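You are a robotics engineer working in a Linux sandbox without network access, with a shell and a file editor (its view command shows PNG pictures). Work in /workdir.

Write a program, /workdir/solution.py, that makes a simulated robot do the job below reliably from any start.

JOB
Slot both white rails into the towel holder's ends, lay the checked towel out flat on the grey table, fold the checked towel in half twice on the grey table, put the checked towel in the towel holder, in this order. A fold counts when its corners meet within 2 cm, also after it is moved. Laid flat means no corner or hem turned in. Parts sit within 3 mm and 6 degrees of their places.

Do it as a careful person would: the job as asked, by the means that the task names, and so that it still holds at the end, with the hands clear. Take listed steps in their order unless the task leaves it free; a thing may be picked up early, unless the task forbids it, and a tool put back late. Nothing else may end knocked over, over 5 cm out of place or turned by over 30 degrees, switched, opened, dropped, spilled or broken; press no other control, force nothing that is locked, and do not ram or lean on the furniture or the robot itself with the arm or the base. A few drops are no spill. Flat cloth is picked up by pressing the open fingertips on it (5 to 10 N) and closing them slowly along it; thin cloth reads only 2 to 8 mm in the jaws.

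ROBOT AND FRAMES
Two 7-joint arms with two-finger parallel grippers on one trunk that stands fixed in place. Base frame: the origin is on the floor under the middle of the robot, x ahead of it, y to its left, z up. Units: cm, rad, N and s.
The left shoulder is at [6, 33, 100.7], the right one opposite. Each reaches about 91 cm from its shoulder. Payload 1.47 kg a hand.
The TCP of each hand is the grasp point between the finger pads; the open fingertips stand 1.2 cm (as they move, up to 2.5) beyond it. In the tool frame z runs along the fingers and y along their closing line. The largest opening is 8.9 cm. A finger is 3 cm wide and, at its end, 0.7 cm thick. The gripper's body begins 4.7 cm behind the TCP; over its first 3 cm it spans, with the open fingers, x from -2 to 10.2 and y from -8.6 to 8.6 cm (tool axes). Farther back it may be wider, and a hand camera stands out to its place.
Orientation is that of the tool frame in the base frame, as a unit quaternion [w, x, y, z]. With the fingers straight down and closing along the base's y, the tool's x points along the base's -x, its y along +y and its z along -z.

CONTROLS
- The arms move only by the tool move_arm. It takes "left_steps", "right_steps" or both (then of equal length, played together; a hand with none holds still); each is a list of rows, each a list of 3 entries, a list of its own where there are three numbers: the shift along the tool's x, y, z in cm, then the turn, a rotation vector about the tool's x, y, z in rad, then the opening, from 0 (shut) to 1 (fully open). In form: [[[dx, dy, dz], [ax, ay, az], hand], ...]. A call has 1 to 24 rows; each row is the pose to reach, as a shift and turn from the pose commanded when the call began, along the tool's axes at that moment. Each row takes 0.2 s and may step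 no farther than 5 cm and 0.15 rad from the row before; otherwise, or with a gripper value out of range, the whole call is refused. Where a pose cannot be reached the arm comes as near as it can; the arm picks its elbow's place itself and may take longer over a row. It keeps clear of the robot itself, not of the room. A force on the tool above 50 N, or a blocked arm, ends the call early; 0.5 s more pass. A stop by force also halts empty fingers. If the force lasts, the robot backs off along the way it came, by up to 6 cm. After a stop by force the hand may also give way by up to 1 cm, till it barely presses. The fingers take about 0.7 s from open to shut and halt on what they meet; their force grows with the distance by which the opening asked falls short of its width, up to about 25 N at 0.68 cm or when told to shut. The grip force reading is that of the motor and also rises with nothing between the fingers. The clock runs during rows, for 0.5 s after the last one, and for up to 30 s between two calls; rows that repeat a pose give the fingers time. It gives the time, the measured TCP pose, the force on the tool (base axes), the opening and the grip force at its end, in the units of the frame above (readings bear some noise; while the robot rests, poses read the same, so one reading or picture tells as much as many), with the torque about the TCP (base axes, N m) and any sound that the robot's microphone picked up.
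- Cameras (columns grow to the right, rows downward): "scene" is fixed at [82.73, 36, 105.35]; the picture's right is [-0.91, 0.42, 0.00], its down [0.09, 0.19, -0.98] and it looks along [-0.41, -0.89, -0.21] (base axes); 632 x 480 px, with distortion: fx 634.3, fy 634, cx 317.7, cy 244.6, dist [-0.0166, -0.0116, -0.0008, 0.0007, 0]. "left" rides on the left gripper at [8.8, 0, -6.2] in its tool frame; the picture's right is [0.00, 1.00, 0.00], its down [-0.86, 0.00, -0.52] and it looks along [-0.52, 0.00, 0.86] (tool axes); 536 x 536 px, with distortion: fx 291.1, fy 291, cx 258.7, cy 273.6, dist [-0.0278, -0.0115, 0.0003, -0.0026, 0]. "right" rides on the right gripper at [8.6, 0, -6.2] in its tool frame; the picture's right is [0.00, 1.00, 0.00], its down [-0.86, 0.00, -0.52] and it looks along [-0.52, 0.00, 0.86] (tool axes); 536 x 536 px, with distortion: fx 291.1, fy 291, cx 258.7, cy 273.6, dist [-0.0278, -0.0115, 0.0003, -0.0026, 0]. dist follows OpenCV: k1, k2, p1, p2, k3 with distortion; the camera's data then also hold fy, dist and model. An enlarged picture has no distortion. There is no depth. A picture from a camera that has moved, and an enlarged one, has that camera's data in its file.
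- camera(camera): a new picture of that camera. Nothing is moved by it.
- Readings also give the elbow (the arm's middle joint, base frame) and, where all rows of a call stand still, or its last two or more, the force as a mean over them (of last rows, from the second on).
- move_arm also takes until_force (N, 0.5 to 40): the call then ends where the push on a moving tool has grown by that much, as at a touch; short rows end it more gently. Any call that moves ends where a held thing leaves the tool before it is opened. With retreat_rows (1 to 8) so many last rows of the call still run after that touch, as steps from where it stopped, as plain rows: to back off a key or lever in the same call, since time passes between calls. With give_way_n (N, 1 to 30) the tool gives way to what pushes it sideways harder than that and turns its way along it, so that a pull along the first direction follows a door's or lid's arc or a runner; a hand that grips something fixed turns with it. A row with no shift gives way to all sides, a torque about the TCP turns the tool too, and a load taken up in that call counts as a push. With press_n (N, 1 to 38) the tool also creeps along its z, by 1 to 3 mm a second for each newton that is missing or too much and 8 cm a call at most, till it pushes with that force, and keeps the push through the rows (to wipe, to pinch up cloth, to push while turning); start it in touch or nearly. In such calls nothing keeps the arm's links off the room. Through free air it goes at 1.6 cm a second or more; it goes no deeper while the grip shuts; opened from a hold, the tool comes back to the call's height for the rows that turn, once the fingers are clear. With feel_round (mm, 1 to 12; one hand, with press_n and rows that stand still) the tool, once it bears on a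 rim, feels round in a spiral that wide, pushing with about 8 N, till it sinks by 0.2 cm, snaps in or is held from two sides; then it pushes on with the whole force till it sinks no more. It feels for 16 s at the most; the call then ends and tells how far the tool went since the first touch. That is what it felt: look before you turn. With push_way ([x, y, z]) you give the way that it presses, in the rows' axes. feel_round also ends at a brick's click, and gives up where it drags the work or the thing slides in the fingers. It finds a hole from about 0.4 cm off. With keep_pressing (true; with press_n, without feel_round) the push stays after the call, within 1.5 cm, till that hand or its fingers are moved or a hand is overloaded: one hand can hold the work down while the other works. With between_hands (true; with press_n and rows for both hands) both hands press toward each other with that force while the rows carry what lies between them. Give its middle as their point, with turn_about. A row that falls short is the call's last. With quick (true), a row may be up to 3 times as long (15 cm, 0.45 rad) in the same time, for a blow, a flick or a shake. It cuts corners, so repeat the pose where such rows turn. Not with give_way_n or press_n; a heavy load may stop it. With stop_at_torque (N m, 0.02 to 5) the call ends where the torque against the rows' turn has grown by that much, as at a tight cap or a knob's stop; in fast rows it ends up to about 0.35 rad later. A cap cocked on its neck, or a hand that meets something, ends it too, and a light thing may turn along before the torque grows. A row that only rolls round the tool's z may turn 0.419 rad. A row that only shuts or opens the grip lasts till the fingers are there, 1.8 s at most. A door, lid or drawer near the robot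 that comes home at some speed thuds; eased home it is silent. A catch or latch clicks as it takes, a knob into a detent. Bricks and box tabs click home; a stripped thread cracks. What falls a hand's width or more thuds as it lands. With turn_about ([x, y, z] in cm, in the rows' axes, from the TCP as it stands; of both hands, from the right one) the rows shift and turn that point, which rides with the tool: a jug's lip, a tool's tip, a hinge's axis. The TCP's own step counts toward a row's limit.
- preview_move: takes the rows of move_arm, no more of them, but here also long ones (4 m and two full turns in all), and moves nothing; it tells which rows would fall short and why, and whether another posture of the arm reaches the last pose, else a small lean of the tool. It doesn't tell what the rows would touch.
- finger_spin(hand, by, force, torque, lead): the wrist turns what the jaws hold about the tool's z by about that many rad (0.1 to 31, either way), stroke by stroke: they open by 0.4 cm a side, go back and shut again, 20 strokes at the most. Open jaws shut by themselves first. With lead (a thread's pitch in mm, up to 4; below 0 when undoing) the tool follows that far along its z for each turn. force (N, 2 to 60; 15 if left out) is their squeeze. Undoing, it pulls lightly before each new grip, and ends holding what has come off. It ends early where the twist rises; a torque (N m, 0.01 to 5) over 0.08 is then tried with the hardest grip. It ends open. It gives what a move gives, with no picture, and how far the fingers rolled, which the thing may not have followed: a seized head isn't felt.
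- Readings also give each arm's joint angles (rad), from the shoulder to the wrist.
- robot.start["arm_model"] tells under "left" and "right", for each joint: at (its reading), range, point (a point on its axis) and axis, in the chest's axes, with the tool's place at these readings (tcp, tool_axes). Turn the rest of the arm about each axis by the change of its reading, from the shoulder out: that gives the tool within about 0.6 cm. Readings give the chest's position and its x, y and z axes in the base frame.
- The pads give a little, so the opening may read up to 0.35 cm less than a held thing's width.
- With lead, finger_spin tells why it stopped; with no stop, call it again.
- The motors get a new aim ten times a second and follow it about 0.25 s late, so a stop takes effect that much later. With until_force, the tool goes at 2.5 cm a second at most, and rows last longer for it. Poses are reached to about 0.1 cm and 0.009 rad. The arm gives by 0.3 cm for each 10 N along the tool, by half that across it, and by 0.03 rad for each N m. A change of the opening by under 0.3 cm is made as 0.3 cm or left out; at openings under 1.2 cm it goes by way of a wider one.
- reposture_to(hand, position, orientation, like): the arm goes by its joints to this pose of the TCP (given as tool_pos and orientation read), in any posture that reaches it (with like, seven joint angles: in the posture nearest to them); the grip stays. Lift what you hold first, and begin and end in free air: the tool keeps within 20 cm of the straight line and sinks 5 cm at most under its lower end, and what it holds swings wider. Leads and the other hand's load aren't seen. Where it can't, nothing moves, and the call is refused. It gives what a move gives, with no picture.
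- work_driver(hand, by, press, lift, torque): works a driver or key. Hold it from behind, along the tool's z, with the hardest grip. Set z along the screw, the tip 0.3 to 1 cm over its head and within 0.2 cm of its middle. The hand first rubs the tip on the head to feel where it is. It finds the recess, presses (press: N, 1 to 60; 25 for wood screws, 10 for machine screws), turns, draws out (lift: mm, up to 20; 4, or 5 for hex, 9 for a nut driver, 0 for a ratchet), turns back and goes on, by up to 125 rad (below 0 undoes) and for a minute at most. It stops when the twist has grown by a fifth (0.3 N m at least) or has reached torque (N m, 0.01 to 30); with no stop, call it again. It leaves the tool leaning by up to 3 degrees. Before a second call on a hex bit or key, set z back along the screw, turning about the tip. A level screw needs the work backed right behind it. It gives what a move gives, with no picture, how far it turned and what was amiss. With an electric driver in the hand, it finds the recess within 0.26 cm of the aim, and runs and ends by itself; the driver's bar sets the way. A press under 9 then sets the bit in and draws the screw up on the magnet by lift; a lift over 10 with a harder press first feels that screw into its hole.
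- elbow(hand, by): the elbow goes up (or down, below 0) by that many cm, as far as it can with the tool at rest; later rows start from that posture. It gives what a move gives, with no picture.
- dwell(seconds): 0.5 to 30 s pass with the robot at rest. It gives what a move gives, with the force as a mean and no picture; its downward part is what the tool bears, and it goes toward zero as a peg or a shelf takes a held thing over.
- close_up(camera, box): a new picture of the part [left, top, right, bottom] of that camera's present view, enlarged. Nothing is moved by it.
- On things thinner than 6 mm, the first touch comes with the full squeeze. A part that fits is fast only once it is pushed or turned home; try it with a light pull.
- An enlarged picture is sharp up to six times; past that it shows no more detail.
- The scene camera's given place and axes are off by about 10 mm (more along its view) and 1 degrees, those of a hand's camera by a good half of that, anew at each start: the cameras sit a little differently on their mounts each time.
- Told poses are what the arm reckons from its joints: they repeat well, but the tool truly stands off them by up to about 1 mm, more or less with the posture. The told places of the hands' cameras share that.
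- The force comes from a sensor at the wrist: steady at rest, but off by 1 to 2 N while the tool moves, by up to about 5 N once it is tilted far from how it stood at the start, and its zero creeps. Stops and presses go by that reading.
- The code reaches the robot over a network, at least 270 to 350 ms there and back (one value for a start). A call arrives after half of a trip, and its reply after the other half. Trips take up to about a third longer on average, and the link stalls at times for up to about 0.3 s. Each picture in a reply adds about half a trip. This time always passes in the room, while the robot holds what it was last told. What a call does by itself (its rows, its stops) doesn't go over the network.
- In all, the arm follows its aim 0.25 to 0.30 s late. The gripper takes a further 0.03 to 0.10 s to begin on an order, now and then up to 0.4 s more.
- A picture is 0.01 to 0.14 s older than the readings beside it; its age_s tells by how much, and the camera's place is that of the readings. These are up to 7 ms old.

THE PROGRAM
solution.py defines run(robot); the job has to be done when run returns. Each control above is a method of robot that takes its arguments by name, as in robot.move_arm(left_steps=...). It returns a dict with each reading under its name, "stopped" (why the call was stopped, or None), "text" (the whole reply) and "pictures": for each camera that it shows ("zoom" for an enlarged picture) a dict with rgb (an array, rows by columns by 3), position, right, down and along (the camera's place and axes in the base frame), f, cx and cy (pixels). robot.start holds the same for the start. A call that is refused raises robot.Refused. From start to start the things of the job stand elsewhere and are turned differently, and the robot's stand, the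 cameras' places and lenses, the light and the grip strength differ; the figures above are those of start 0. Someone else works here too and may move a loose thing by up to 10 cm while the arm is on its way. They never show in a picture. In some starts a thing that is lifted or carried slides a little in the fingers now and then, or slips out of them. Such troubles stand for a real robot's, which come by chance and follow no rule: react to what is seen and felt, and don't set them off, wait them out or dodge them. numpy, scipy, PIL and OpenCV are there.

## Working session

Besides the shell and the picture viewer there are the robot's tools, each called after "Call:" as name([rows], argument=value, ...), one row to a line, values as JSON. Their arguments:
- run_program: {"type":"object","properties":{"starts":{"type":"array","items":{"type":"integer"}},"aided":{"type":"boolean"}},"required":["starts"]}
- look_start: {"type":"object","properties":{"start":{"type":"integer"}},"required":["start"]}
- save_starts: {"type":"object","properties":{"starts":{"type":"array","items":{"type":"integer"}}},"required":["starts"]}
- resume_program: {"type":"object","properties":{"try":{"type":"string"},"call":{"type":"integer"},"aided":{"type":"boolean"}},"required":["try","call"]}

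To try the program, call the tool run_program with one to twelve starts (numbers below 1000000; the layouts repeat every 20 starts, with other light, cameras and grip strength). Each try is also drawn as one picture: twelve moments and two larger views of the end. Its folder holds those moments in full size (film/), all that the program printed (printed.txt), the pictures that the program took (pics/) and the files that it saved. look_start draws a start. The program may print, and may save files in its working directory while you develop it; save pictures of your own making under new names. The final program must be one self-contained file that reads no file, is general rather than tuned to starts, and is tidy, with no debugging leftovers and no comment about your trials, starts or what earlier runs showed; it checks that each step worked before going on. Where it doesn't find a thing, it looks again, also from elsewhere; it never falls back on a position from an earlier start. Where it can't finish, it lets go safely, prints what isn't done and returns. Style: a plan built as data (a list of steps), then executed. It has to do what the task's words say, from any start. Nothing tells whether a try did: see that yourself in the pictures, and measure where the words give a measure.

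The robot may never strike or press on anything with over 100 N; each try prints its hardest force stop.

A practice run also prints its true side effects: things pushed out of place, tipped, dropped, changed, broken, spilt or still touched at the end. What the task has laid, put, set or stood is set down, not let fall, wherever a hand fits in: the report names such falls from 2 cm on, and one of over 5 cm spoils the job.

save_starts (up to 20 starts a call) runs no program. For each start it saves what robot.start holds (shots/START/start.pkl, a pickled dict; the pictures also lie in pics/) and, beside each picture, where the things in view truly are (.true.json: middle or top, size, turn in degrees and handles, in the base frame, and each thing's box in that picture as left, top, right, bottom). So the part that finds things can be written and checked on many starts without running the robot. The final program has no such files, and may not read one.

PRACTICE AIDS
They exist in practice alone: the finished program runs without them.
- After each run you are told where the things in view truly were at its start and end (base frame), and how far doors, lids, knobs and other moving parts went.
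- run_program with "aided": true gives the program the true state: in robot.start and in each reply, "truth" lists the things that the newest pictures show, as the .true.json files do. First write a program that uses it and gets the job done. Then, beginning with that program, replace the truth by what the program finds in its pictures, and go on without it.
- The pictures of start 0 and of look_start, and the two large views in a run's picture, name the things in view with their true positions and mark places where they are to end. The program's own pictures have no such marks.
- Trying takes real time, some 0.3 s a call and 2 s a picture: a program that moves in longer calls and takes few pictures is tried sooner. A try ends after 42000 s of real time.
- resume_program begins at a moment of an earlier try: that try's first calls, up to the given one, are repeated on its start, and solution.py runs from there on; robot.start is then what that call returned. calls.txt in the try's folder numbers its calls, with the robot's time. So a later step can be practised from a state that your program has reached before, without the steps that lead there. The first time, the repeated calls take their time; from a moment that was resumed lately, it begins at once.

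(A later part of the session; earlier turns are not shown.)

View /workdir/tmp/m.png

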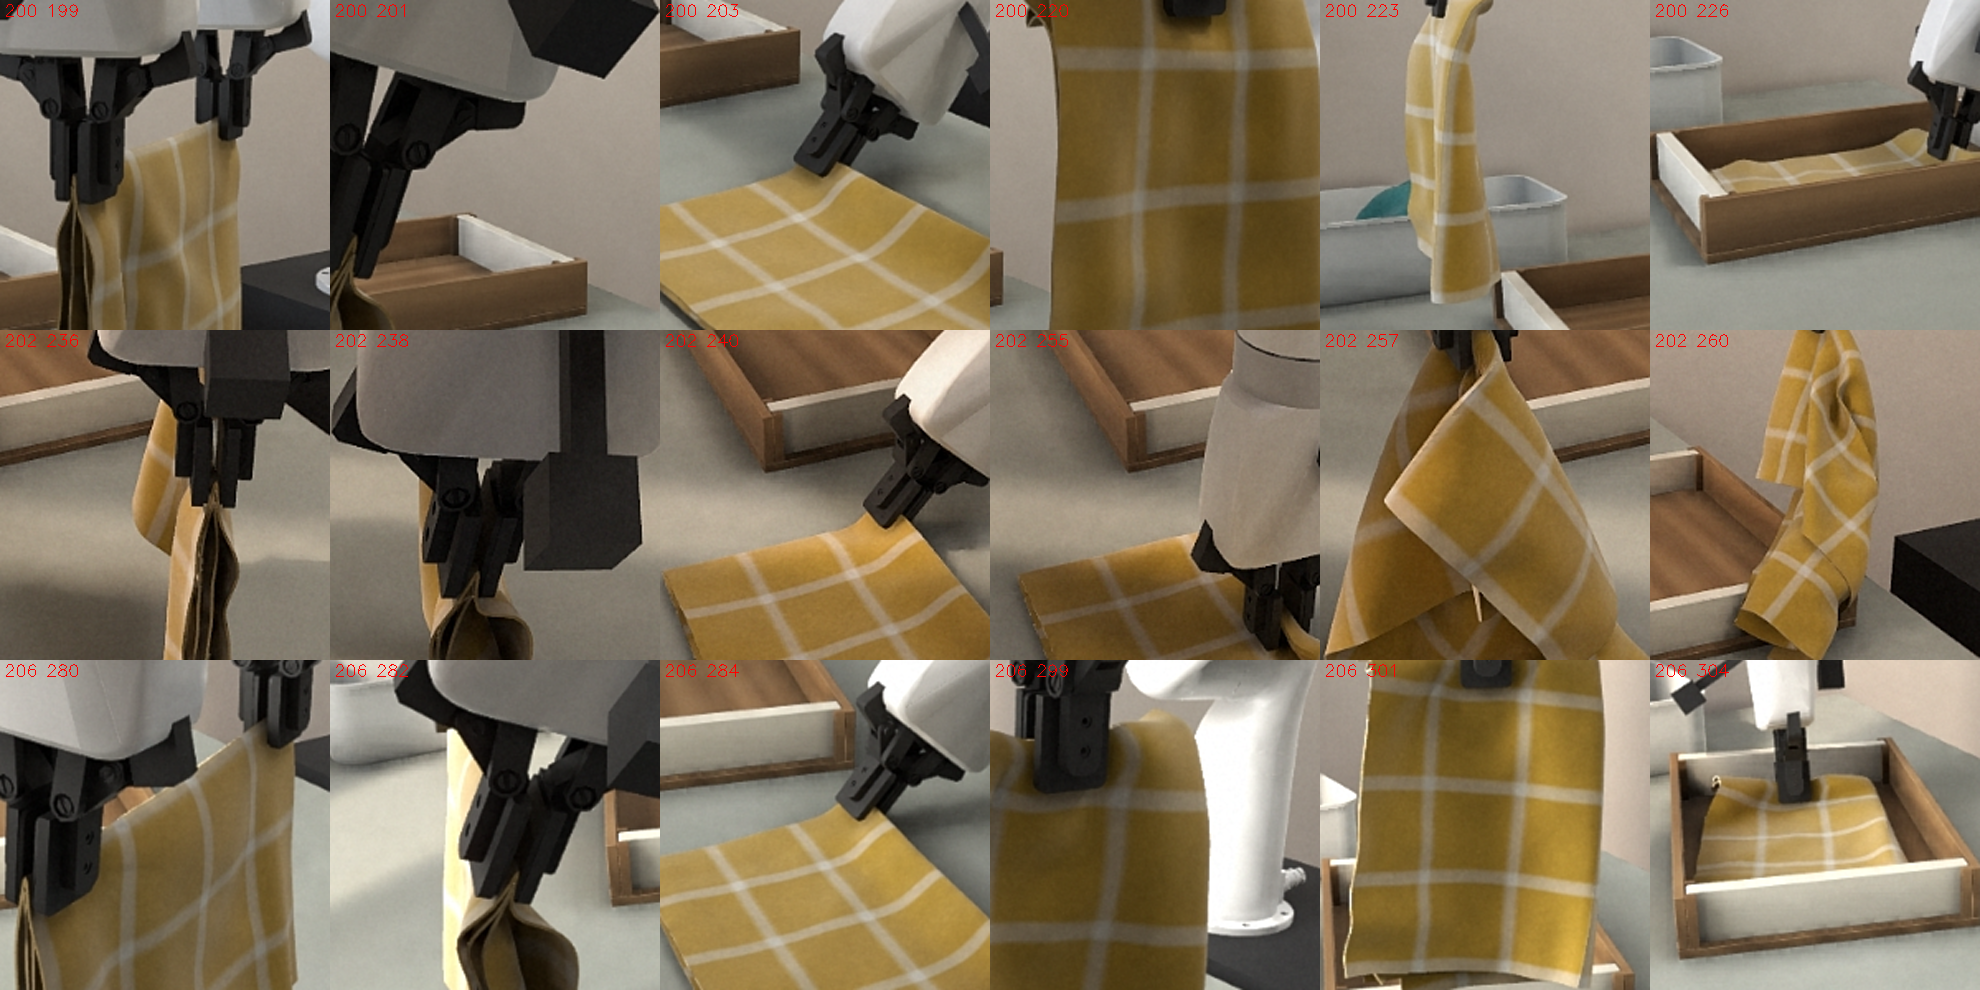

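```bash
cd /workdir
for r in 207 213 209; do echo "=== $r"; sed -n '/take it by a hem/,$p' runs/059_start$r/log.txt | grep -vE "^(spot|grip|tail)" | sed -E 's/array//g; s/ +/ /g' | grep -E "^(STEP|TROUBLE|cloth|flat|hem|relay|smooth|dragged|pinch|taut| TRUTH)" | cut -c1-200 | head -48; done
```

```text
=== 207
STEP take it by a hem 212.7
taut 52.0 [-0.6 -1.3 0. ] [-0.1 1.9 0. ]
 TRUTH [[-12.8, -17.9, -4.3], [9.2, -9.1, 0.1], [-6.9, 22.6, 9.9], [10.4, 4.4, 0.2]] [44.75 -7.7 ] 0.39 86.6 pairs [32.4 36.9 24.1 26.9 43.3 13.5]
pinch [['right', ([51.26, -1.18, 74.1 ]), 0.33, 7.3, ([0.01, 0. ])]]
taut 25.25 [-0.8 -2.3 -0.5] [0.3 2.3 0.2]
STEP lay it down by that hem 264.7
STEP lay the towel flat 288.6
cloth [ 46.47 -13.74] 1064.28 [0.4, 1.1, 2.0, 2.0]
 TRUTH [[12.1, -17.2, 2.4], [11.5, 14.6, 0.1], [-12.0, 14.0, 0.3], [-11.6, -11.5, 0.2]] [ 50.6 -11.65] 0.67 77.4 pairs [24.5 23.5 32. 25.5 39.6 34.9]
flat? [30.22 33.47 34.14 32.23] 1.15 [0.31, 0.13, 1.15, 0.2] [ 62.02 2.99 31.8 2.9 29.15 -30.46 63.27 -29.22]
hem? [62.07 2.96] 0.38 0.12 26.55 33.3
relay [ 62.67 -13.63] 0.04 {'left': 1.7, 'right': 1.7} -9.51
TROUBLE Trouble('stopped in row 8 (right hand): the force on the tool passed its limit at 56 N (the readings are from after the stop); the commanded pose is now the measured one')
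STEP take the towel by a corner 312.9
cloth [ 46.82 -13.63] 1046.88 [0.5, 1.1, 1.5, 1.6]
pinch [['left', ([60.58, -0.25, 74.16]), 0.27, 7.1, ([ 0.01, -0. ])]]
STEP take the opposite corner 338.4
 TRUTH [[8.5, 12.6, 0.1], [5.2, 11.8, 26.2], [-2.2, -1.1, 0.4], [-11.4, -23.4, 0.1]] [56.72 -1.53] 0.33 103.5 pairs [41.1 29.8 26.3 24.1 17.4 46.9]
pinch [['right', ([ 43.81, -20.72, 74.21]), 0.24, 6.3, ([0. , 0.01])]]
STEP take it by a hem 375.2
taut 51.93 [-1.1 -1.3 -0.5] [0.1 2. 0. ]
 TRUTH [[9.3, 8.1, 0.4], [-6.3, 20.6, 9.3], [3.8, -15.0, 0.4], [-6.9, -13.8, 0.3]] [46.17 -6.33] 0.45 86.5 pairs [27.2 38.1 21.9 10.8 23.7 35.6]
pinch [['right', ([52.02, -0. , 74.13]), 0.27, 6.7, ([-0. , 0.01])]]
taut 26.42 [-0.9 -2.2 -0.5] [-0.2 2.7 0.1]
STEP lay it down by that hem 429.9
STEP lay the towel flat 455.2
cloth [ 46.74 -10.06] 1036.39 [0.2, 0.3, 1.1, 1.2]
 TRUTH [[-11.6, -15.2, 0.4], [-12.5, 14.8, 0.3], [11.9, 16.5, 0.4], [12.2, -16.2, 0.1]] [ 50.25 -10.02] 0.66 77.4 pairs [23.9 24.4 30. 32.7 39.5 39.6]
flat? [32.67 31.3 33.08 31.31] 1.16 [0.4, 0.35, 1.16, 0.11] [ 62.63 -26.03 62.21 6.64 30.92 6.19 31.33 -26.89]
hem? [62.02 6.68] 0.24 0.09 26.4 32.94
relay [62.45 -9.92] 0.02 {'left': 1.7, 'right': 1.7} -11.33
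pinch [['left', ([58.14, 4.74, 74.19]), 0.33, 6.4, ([ 0.01, -0.01])], ['right', ([ 58.78, -24.93, 74.2 ]), 0.27, 8.1, ([0.01, 0. ])]]
cloth [ 50.78 -15.32] 1111.91 [0.4, 0.6, 1.2, 2.6]
 TRUTH [[-17.4, -17.8, -7.1], [-17.1, 15.2, -9.8], [21.1, 15.4, 0.2], [13.3, -13.0, 0.1]] [ 49.47 -16.15] 0.71 77.8 pairs [31.9 39.5 33.1 29.5 51.4 42.6]
flat? [37.91 32.7 37.49 26.3 ] 1.25 [0.47, 0.66, 0.15, 0.56] [ 70.36 -0.42 32.45 -0.67 33.06 -33.37 69.96 -26.71]
hem? [70.34 -0.62] 0.37 0.51 28.2 28.51
hem? [ 69.6 -26.92] 1.22 0.24 27.0 26.54
TROUBLE Trouble("the towel's far hem does not lie open")
=== 213
STEP take it by a hem 196.6
taut 51.93 [-0.1 -0.3 0.3] [ 0.4 1.3 -0.1]
 TRUTH [[-11.2, -17.2, 1.4], [2.3, -12.0, 0.1], [-5.2, 22.0, 9.9], [14.0, 7.1, 0.2]] [ 37.28 -20.22] 0.46 86.5 pairs [35. 36.2 14.5 26.2 40.6 22.4]
pinch [['right', ([ 47.8, -15.4, 74.3]), 0.18, 6.7, ([0., 0.])]]
taut 29.85 [-0.1 -2.4 0.1] [0.7 3. 0.3]
STEP lay it down by that hem 240.5
STEP lay the towel flat 262.6
cloth [ 40.3 -26.54] 907.26 [1.2, 1.4, 2.0, 2.1]
 TRUTH [[6.4, -17.4, 1.8], [8.7, 13.5, 0.1], [-8.3, 18.0, 0.5], [-6.8, -14.2, 0.4]] [ 44.9 -26.35] 0.56 77.6 pairs [13.7 17.6 31.1 32.2 38.4 31.7]
flat? [33.15 26.52 34.51 26.92] 1.26 [0.59, 0.46, 0.51, 1.26] [ 28.66 -7.55 25.54 -40.55 51.46 -46.15 55.24 -11.85]
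hem? [ 51.93 -45.98] 1.18 0.14 27.0 34.73
hem? [ 55.01 -12.62] 1.37 0.13 27.0 33.54
relay [ 53.32 -29.14] -0.11 {'left': 1.7, 'right': 1.7} -5.58
TROUBLE Trouble('stopped in row 8 (right hand): the force on the tool passed its limit at 60 N (the readings are from after the stop); the commanded pose is now the measured one')
STEP take the towel by a corner 288.2
cloth [ 40.24 -26.57] 909.62 [1.3, 1.3, 1.4, 1.9]
pinch [['left', ([ 52.09, -13.13, 74.13]), 0.0, 6.7, ([ 0.01, -0.01])]]
cloth [ 41.01 -25.96] 894.29 [1.2, 1.4, 1.7, 2.0]
pinch [['left', ([33.59, -9.3 , 74.37]), 0.0, 5.8, ([ 0.01, -0. ])]]
cloth [ 40.28 -25.54] 899.31 [0.8, 1.6, 2.0, 2.0]
pinch [['left', ([ 48.98, -41.78, 75.2 ]), 0.18, 8.2, ([-0.03, -0.84])]]
STEP take the opposite corner 370.9
 TRUTH [[5.5, 9.4, 25.0], [7.0, 11.6, 1.7], [-13.7, -19.7, 0.3], [1.1, -1.2, 0.1]] [ 42.58 -15.55] 0.33 103.5 pairs [27.4 37.5 23.5 23.6 42.7 14.2]
pinch [['right', ([ 30.49, -30.72, 74.12]), 0.18, 8.2, ([0., 0.])]]
STEP take it by a hem 407.3
taut 51.84 [ 0.2 -2.6 -0.1] [0.3 2.9 0. ]
 TRUTH [[-3.7, 21.6, 7.9], [3.7, 8.0, 1.1], [-8.0, -18.8, 1.6], [7.9, -10.9, 0.2]] [ 36.07 -22.75] 0.35 86.4 pairs [35.4 29.3 16.9 17.9 41.2 19.4]
pinch [['right', ([ 37.21, -16.47, 74.15]), 0.0, 4.7, ([0.01, 0. ])]]
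 TRUTH [[-4.5, 20.5, 7.9], [4.1, 8.1, 1.0], [-7.9, -18.4, 1.6], [8.1, -10.4, 0.2]] [ 36.75 -21.55] 0.35 86.4 pairs [34.2 29.1 16.6 17.9 39.6 18.9]
pinch [['right', ([ 38.03, -11.26, 74.1 ]), 0.22, 8.3, ([-0., 0.])]]
taut 22.88 [ 0.3 -3.9 0.5] [0. 4.3 0.1]
STEP lay it down by that hem 467.4
STEP lay the towel flat 489.7
cloth [ 33.17 -28.13] 438.39 [0.3, 1.9, 2.5, 2.7]
 TRUTH [[-3.4, 13.2, 0.1], [-2.2, -9.4, 0.9], [7.9, -5.8, 0.4], [-2.2, 1.9, 0.6]] [ 39.35 -28.83] 0.28 80.4 pairs [11.4 10.7 22.6 12.7 22.1 11.3]
flat? [20.45 15.79 24.81 22.75] 2.8 [1.77, 1.85, 1.53, 2.07] [ 48.34 -31.81 35.26 -16.09 19.83 -19.47 28.4 -42.76]
hem? [ 47.21 -34.58] 0.34 0.47 11.85 23.78
TROUBLE Trouble("the towel's far hem does not lie open")
=== 209
STEP take it by a hem 235.9
taut 51.64 [-0.6 -4.2 0. ] [ 0.3 4. -0.4]
 TRUTH [[-12.1, -17.1, 0.6], [7.0, -10.0, 0.1], [-1.8, 23.0, 9.9], [6.8, 4.0, 0.7]] [35.88 -3.83] 0.31 86.5 pairs [28.3 35.5 20.4 22.8 42.4 14. ]
pinch [['right', ([38.79, -0.89, 74.25]), 0.0, 5.5, ([ 0., -0.])]]
 TRUTH [[-12.2, -16.7, 0.6], [7.3, -9.9, 0.1], [-2.6, 22.3, 9.9], [7.4, 4.2, 0.7]] [36.67 -3.12] 0.31 86.5 pairs [28.7 35.1 20.7 22.6 41.2 14.1]
pinch [['right', ([40.8 , 3.36, 74.19]), 0.25, 7.9, ([0.01, 0.01])]]
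taut 22.16 [-1.4 -5.5 0. ] [ 1.1 5.2 -0.3]
STEP lay it down by that hem 297.1
STEP lay the towel flat 320.6
cloth [ 32.7 -12.34] 557.07 [1.3, 2.4, 2.4, 2.5]
 TRUTH [[3.5, -12.8, 0.5], [8.9, -0.7, 0.2], [-1.7, 19.8, 0.1], [-10.5, -6.4, 1.5]] [ 38.45 -13.43] 0.35 78.7 pairs [15.4 23.1 13.3 27.7 33. 20.3]
flat? [26.88 21.16 33.73 28.31] 15.6 [1.79, 1.47, 1.78, 15.6] [ 26.53 5.48 19.49 -20.46 38.99 -28.68 54.53 1.26]
hem? [ 42.34 -26.29] 1.26 0.85 16.95 33.46
TROUBLE Trouble("the towel's far hem does not lie open")
STEP take the towel by a corner 334.4
cloth [ 32.46 -12.3 ] 562.13 [1.2, 2.4, 2.5, 2.5]
pinch [['left', ([ 38.54, -25.33, 74.11]), 0.4, 6.9, ([-0., 0.])]]
STEP take the opposite corner 360.9
 TRUTH [[6.4, 11.2, 27.0], [3.5, 14.4, 1.1], [-11.2, -21.8, 1.4], [1.5, -3.8, 0.1]] [50.25 0.75] 0.22 103.4 pairs [31.2 39.2 26.3 22.1 45.4 18.4]
pinch [['right', ([ 41.05, -16.94, 74.24]), 0.25, 5.6, ([0.01, 0. ])]]
STEP take it by a hem 394.0
taut 51.14 [-0.1 -3.7 -0.2] [-0.1 3.2 -0.1]
 TRUTH [[-1.3, 22.8, 10.0], [5.0, 5.0, 0.4], [-11.5, -16.9, 0.4], [7.8, -11.0, 0.1]] [36.7 -3.93] 0.36 86.4 pairs [36.4 27.4 21.2 20.2 42.1 16.2]
pinch [['right', ([38.21, 3.42, 74.18]), 0.25, 7.9, ([0., 0.])]]
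taut 25.93 [ 0. -2.8 0. ] [ 0. 2.2 -0.2]
STEP lay it down by that hem 438.4
STEP lay the towel flat 461.9
cloth [ 36.87 -10.01] 811.77 [0.3, 0.8, 0.9, 1.2]
 TRUTH [[-7.3, 17.5, 0.1], [-11.6, -10.6, 0.2], [16.8, -12.3, 0.1], [2.0, 5.5, 0.1]] [38.67 -9.07] 0.52 78.5 pairs [15.2 28.5 28.4 23.1 38.3 21.1]
flat? [26.51 26.79 37.06 28.35] 5.46 [5.46, 0.98, 0.6, 1.62] [ 49.26 5.09 22.76 4.84 19.7 -21.78 56.75 -22.25]
hem? [ 55.58 -21.46] 0.31 0.59 22.95 25.09
hem? [52.19 -0.77] 0.93 0.52 22.65 21.01
TROUBLE Trouble("the towel's far hem does not lie open")
STEP take the towel by a corner 475.3
cloth [36.67 -9.89] 818.2 [0.3, 0.8, 1.0, 1.4]
pinch [['left', ([ 52.09, -20.37, 74.09]), 0.25, 7.1, ([ 0.01, -0.02])]]
STEP take the opposite corner 495.7
 TRUTH [[-14.5, -19.3, 0.9], [-0.5, -5.6, 0.1], [8.1, 11.6, 26.7], [7.0, 13.3, 0.5]] [47.83 0.6 ] 0.28 103.3 pairs [39.1 32.8 19.6 26.3 46.2 20.3]
pinch [['right', ([ 37.65, -17.54, 74.16]), 0.25, 6.6, ([0. , 0.01])]]
STEP take it by a hem 530.7
taut 51.92 [ 0.1 -1.9 -0.1] [ 0.1 1.5 -0.3]
 TRUTH [[-11.2, -17.7, 2.4], [5.9, -10.8, 0.1], [-0.5, 22.8, 9.8], [6.0, 5.8, 0.1]] [35.55 -3.78] 0.31 86.4 pairs [29.2 35.6 18.6 20.6 42.5 16.6]
pinch [['right', ([39.89, 1.04, 74.22]), 0.25, 6.2, ([0.01, 0. ])]]
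taut 29.87 [ 0. -2.5 -0.5] [-0.3 1.9 -0.2]
STEP lay it down by that hem 575.5
STEP lay the towel flat 598.8
cloth [37.62 -9.56] 723.18 [0.5, 0.8, 1.5, 1.8]
 TRUTH [[15.0, -14.4, 1.4], [3.4, 12.8, 0.1], [-7.4, 17.0, 0.1], [-11.0, -15.3, 1.0]] [40.4 -6.97] 0.46 77.8 pairs [26. 11.6 29.6 32.5 38.6 31.6]
```

```bash
cd /workdir/dev; python3 t27.py 700 059_start200 059_start201 059_start202 059_start203 059_start206 059_start207 059_start209 059_start211 059_start213 059_start214 2>&1 | tail -3; cat t27.py
```

```text
# whole-towel views only (one per observe) with area > given
from t11 import *
ims=[]
least=float(sys.argv[1])
for r in sys.argv[2:]:
    for f in sorted(glob.glob(f'/workdir/runs/{r}/dump_*_cloth.pkl')):
        v,near=undump(f)
        try: c=S.Cloth(v,near)
        except Exception as e: continue
        if not c.whole or c.area<least: continue
        im=draw(c,27)[::-1,::-1].copy()
        cv2.putText(im,r[-3:]+' '+os.path.basename(f)[5:7],(4,24),0,.9,(0,0,255),2); ims.append(im)
mont(ims,'/workdir/tmp/m.png',8,240)
```

View /workdir/tmp/m.png

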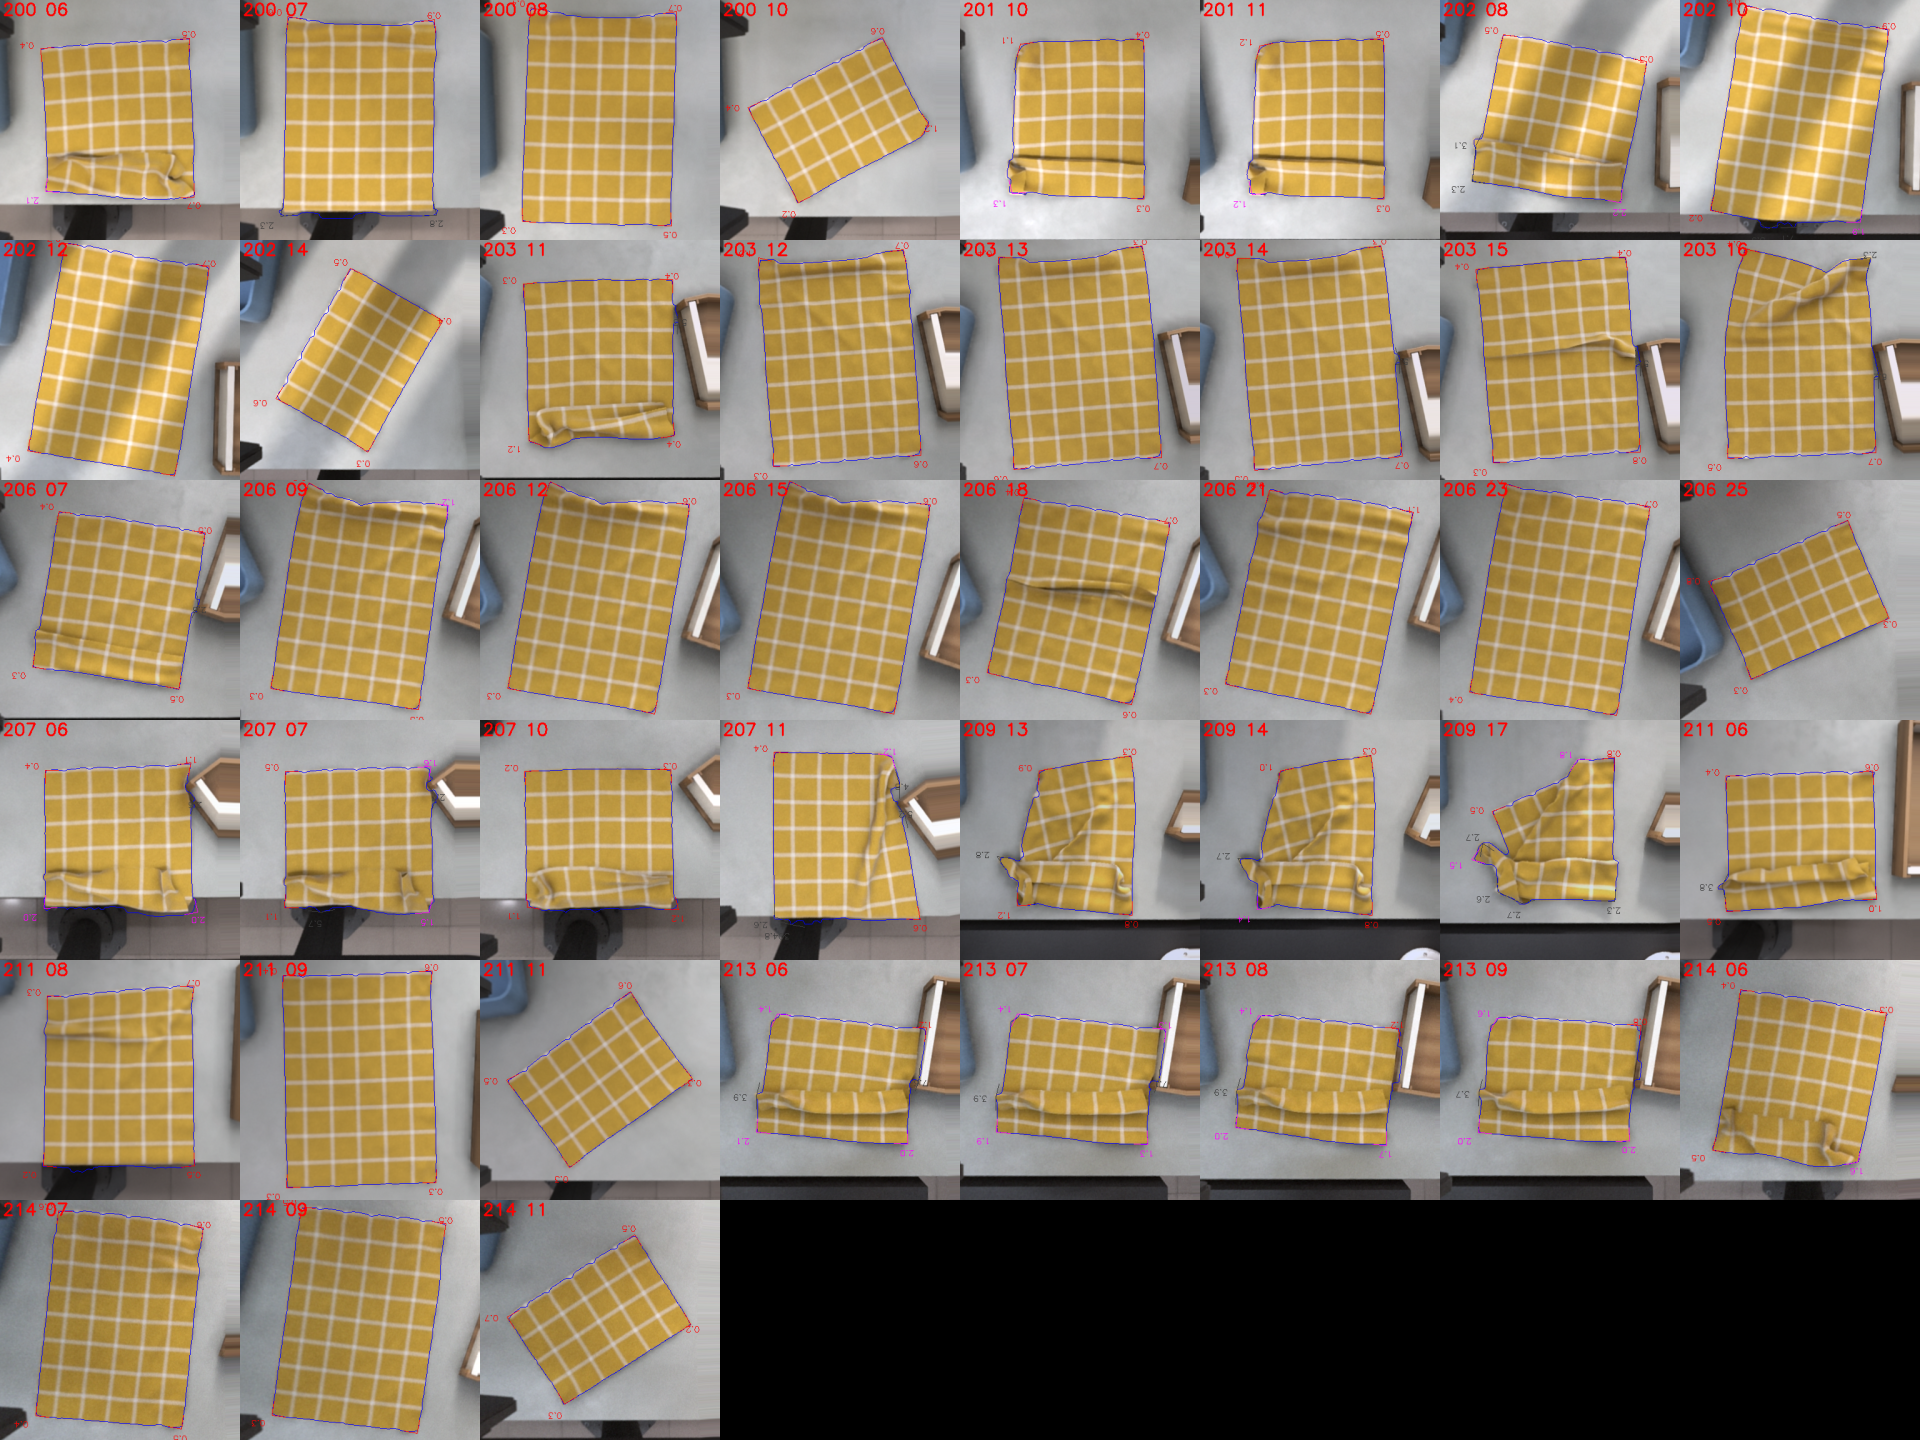

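```bash
cd /workdir; for r in 201 203 208; do echo "=== $r"; sed -n '/take the towel by a corner/,$p' runs/059_start$r/log.txt | sed -E 's/array//g; s/ +/ /g' | grep -E "^(STEP|TROUBLE|grip|pinch|taut| moved|tail|hem)" | grep -B9 -E "TROUBLE" | cut -c1-170 ; done; grep -E "^(grip|pinch|taut|STEP)" runs/059_start209/log.txt | sed -E 's/array//g; s/ +/ /g' | tail -42 | cut -c1-120
```

```text
=== 201
pinch [['left', ([ 56.39, -14.47, 74.11]), 0.25, 6.2, ([ 0.01, -0. ])]]
STEP take the opposite corner 147.3
 moved 152.8 [['left', ([ 33.56, -24.84, 131.53]), 0.25]]
 moved 161.9 [['left', ([ 34.13, -31.91, 131.24]), 0.25]]
 moved 167.1 [['left', ([ 51.86, 2.8 , 102.06]), 0.25]]
tail [ 30.66 -27. ] 2.2 36.54
grip right 4.75 [ 33.2 -22.13] 2.87 3.51
pinch [['right', ([ 33.33, -22.15, 74.16]), 0.25, 7.1, ([0. , 0.01])]]
STEP take it by a hem 185.9
TROUBLE Slipped('stopped in row 12 (right hand): the held thing left the tool; the commanded pose is now the measured one')
--
 moved 388.8 [['left', ([ 43.01, -3.72, 106.09]), 0.25], ['right', ([ 42.9 , -30.9 , 105.74]), 0.19]]
taut 27.18 [ 0. -1.2 0. ] [-0.1 1. -0.1]
STEP lay it down by that hem 388.8
 moved 391.2 [['left', ([ 41.9 , -4.28, 122.15]), 0.25], ['right', ([ 42.06, -30.51, 122.13]), 0.19]]
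 moved 402.9 [['left', ([ 67.98, -4.31, 121.08]), 0.25], ['right', ([ 68.17, -30.39, 120.58]), 0.19]]
 moved 410.4 [['left', ([33.98, -4.29, 76.03]), 0.25], ['right', ([ 34. , -30.45, 76.03]), 0.19]]
STEP lay the towel flat 413.5
hem? [ 63.58 -31.98] 0.41 0.14 26.55 29.01
hem? [62.37 -4.42] 1.06 0.11 26.55 27.69
TROUBLE Trouble("the towel's far hem does not lie open")
STEP take the towel by a corner 427.6
grip left 1.06 [ 29.55 -28.89] 3.08 0.75
pinch [['left', ([ 29.7 , -29.01, 74.26]), 0.25, 6.6, ([-0. , -0.01])]]
STEP take the opposite corner 447.7
 moved 453.4 [['left', ([ 33.25, -24.57, 131.13]), 0.25]]
 moved 463.6 [['left', ([ 33.99, -32.01, 130.88]), 0.25]]
 moved 468.8 [['left', ([ 51.84, 2.77, 101.88]), 0.25]]
tail [ 52.42 -16.9 ] 3.72 19.73
TROUBLE Trouble('the towel does not hang from a corner')
=== 203
STEP take it by a hem 181.4
 moved 184.6 [['left', ([ 45.23, 0.05, 106.08]), 0.25], ['right', ([ 46.61, -22.4 , 105.79]), 0.15]]
 moved 192.2 [['left', ([ 44.13, 14.65, 106.04]), 0.25], ['right', ([ 47.83, -37.02, 106. ]), 0.15]]
taut 51.8 [ 0.3 -3.6 -0.2] [-0.8 3.1 -0.2]
 moved 194.7 [['left', ([ 53.15, 15.8 , 103.93]), 0.25], ['right', ([ 56.69, -35.11, 104.01]), 0.15]]
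 moved 198.3 [['left', ([30.28, 14.21, 84.99]), 0.25], ['right', ([ 33.81, -36.56, 84.98]), 0.15]]
 moved 201.0 [['left', ([31.4 , 11.9 , 84.98]), 0.25], ['right', ([ 31.71, -23.05, 76.1 ]), 0.15]]
grip right 0.93 [44.24 -2.33] 3.85 3.14
pinch [['right', ([44.32, -2.27, 74.2 ]), 0.45, 6.2, ([0. , 0.01])]]
TROUBLE Slipped('stopped in row 3 (right hand): the held thing left the tool; the commanded pose is now the measured one')
--
 moved 430.1 [['left', ([ 41.07, 3.27, 122.03]), 0.25], ['right', ([ 43.03, -26.15, 122. ]), 0.25]]
 moved 441.7 [['left', ([ 18.04, 1.57, 119.05]), 0.25], ['right', ([ 20.21, -27.71, 118.94]), 0.25]]
 moved 449.2 [['left', ([64.05, 4.69, 77.32]), 0.25], ['right', ([ 66.04, -24.51, 77.36]), 0.25]]
 moved 451.8 [['left', ([65.9 , 5.01, 74.51]), 0.25], ['right', ([ 67.97, -24.31, 74.36]), 0.25]]
hem? [ 80.81 -24.99] 0.32 0.42 26.85 33.15
hem? [74.06 7.27] 0.39 0.06 26.4 33.82
pinch [['left', ([70.38, 5.05, 74.32]), 0.75, 6.5, ([ 0.01, -0. ])], ['right', ([ 73.06, -24.4 , 74.16]), 0.55, 7.8, ([0.01, 0. ])]]
 moved 581.9 [['right', ([ 69.73, -24.62, 76.47]), 0.25]]
hem? [78.65 -0.44] 0.44 1.08 28.05 28.73
TROUBLE Trouble("the towel's far hem does not lie open")
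=== 208
 moved 211.9 [['left', ([ 57.5 , 16.71, 105.97]), 0.32], ['right', ([ 52.73, -5.14, 105.55]), 0.16]]
 moved 220.1 [['left', ([ 60.45, 30.72, 106.02]), 0.32], ['right', ([ 49.73, -19.41, 105.96]), 0.16]]
taut 51.26 [-1.2 -3.3 0. ] [ 0.9 3.6 -0.3]
 moved 222.6 [['left', ([ 69.3 , 29.2 , 104.06]), 0.32], ['right', ([ 58.87, -20.16, 104.09]), 0.16]]
 moved 226.2 [['left', ([46.71, 33.81, 84.91]), 0.32], ['right', ([ 36.41, -15.45, 84.96]), 0.16]]
 moved 228.5 [['left', ([47.48, 31.92, 85.04]), 0.32], ['right', ([38.17, -1.83, 75.96]), 0.16]]
grip right 0.89 [55.86 18.24] 3.76 3.14
pinch [['right', ([55.94, 18.26, 74.2 ]), 0.4, 6.8, ([0.01, 0.01])]]
 moved 253.9 [['left', ([ 57.55, 16.87, 105.97]), 0.32], ['right', ([ 52.74, -5.27, 105.53]), 0.16]]
TROUBLE Slipped('stopped in row 6 (right hand): the held thing left the tool; the commanded pose is now the measured one')
--
 moved 332.8 [['left', ([ 43.38, -6.79, 130.5 ]), 0.28]]
 moved 337.9 [['left', ([ 68.02, 23.59, 102.05]), 0.24]]
tail [48.7 5.93] 2.63 26.14
grip right 5.95 [53.55 8.44] 2.26 3.14
pinch [['right', ([53.64, 8.61, 74.35]), 0.84, 8.1, ([0., 0.])]]
tail [48.71 2.67] 2.11 28.43
grip right 8.83 [51.88 7.07] 2.75 3.54
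pinch [['right', ([51.98, 7.11, 74.24]), 0.48, 6.3, ([ 0.01, -0. ])]]
STEP take it by a hem 375.1
TROUBLE Slipped('stopped in row 4 (right hand): the held thing left the tool; the commanded pose is now the measured one')
--
STEP take it by a hem 478.4
 moved 482.5 [['left', ([ 57.46, 16.81, 106. ]), 0.32], ['right', ([ 52.88, -5.2 , 105.43]), 0.44]]
 moved 490.2 [['left', ([ 60.52, 31.02, 105.98]), 0.32], ['right', ([ 49.7 , -19.66, 106.04]), 0.44]]
taut 51.83 [-1.2 -2. 0.2] [ 0.7 2.9 -0.2]
 moved 493.5 [['left', ([ 69.44, 29.64, 104.04]), 0.32], ['right', ([ 58.9 , -20.25, 104.06]), 0.44]]
 moved 498.0 [['left', ([46.84, 34.55, 85.06]), 0.32], ['right', ([ 36.28, -15.35, 84.98]), 0.44]]
 moved 500.3 [['left', ([47.41, 31.91, 85.01]), 0.32], ['right', ([38.24, -1.86, 76.05]), 0.44]]
grip right 4.71 [52.61 22.03] 3.83 3.14
pinch [['right', ([52.69, 22.09, 74.23]), 0.24, 7.8, ([0.02, 0.02])]]
TROUBLE Slipped('stopped in row 16 (left hand): the held thing left the tool; the commanded pose is now the measured one')
STEP take the opposite corner 150.7
grip right 1.73 [ 39.19 -12.29] 2.92 3.84
pinch [['right', ([ 39.23, -12.17, 74.19]), 0.72, 6.2, ([0.01, 0.01])]]
grip right 2.81 [ 41.05 -14.97] 4.61 5.3
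pinch [['right', ([ 41.12, -14.98, 74.14]), 0.68, 8.2, ([ 0.01, -0.01])]]
grip right 7.4 [ 39.91 -11.99] 3.03 3.88
pinch [['right', ([ 39.91, -11.86, 74.11]), 0.25, 8.1, ([0., 0.])]]
STEP take it by a hem 235.9
taut 51.64 [-0.6 -4.2 0. ] [ 0.3 4. -0.4]
grip right 1.57 [38.67 -0.89] 2.2 1.9
pinch [['right', ([38.79, -0.89, 74.25]), 0.0, 5.5, ([ 0., -0.])]]
grip right 3.97 [40.59 3.29] 3.74 3.14
pinch [['right', ([40.8 , 3.36, 74.19]), 0.25, 7.9, ([0.01, 0.01])]]
taut 22.16 [-1.4 -5.5 0. ] [ 1.1 5.2 -0.3]
STEP lay it down by that hem 297.1
STEP lay the towel flat 320.6
STEP take the towel by a corner 334.4
grip left 2.65 [ 38.51 -25.17] 1.73 3.85
pinch [['left', ([ 38.54, -25.33, 74.11]), 0.4, 6.9, ([-0., 0.])]]
STEP take the opposite corner 360.9
grip right 5.0 [ 40.87 -16.98] 2.97 3.48
pinch [['right', ([ 41.05, -16.94, 74.24]), 0.25, 5.6, ([0.01, 0. ])]]
STEP take it by a hem 394.0
taut 51.14 [-0.1 -3.7 -0.2] [-0.1 3.2 -0.1]
grip right 2.5 [38.08 3.38] 3.78 3.14
pinch [['right', ([38.21, 3.42, 74.18]), 0.25, 7.9, ([0., 0.])]]
taut 25.93 [ 0. -2.8 0. ] [ 0. 2.2 -0.2]
STEP lay it down by that hem 438.4
STEP lay the towel flat 461.9
STEP take the towel by a corner 475.3
grip left 0.91 [ 51.95 -20.17] 1.69 3.91
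pinch [['left', ([ 52.09, -20.37, 74.09]), 0.25, 7.1, ([ 0.01, -0.02])]]
STEP take the opposite corner 495.7
grip right 2.57 [ 37.6 -17.63] 4.28 4.77
pinch [['right', ([ 37.65, -17.54, 74.16]), 0.25, 6.6, ([0. , 0.01])]]
STEP take it by a hem 530.7
taut 51.92 [ 0.1 -1.9 -0.1] [ 0.1 1.5 -0.3]
grip right 3.83 [39.79 0.92] 2.56 2.21
pinch [['right', ([39.89, 1.04, 74.22]), 0.25, 6.2, ([0.01, 0. ])]]
taut 29.87 [ 0. -2.5 -0.5] [-0.3 1.9 -0.2]
STEP lay it down by that hem 575.5
STEP lay the towel flat 598.8
```

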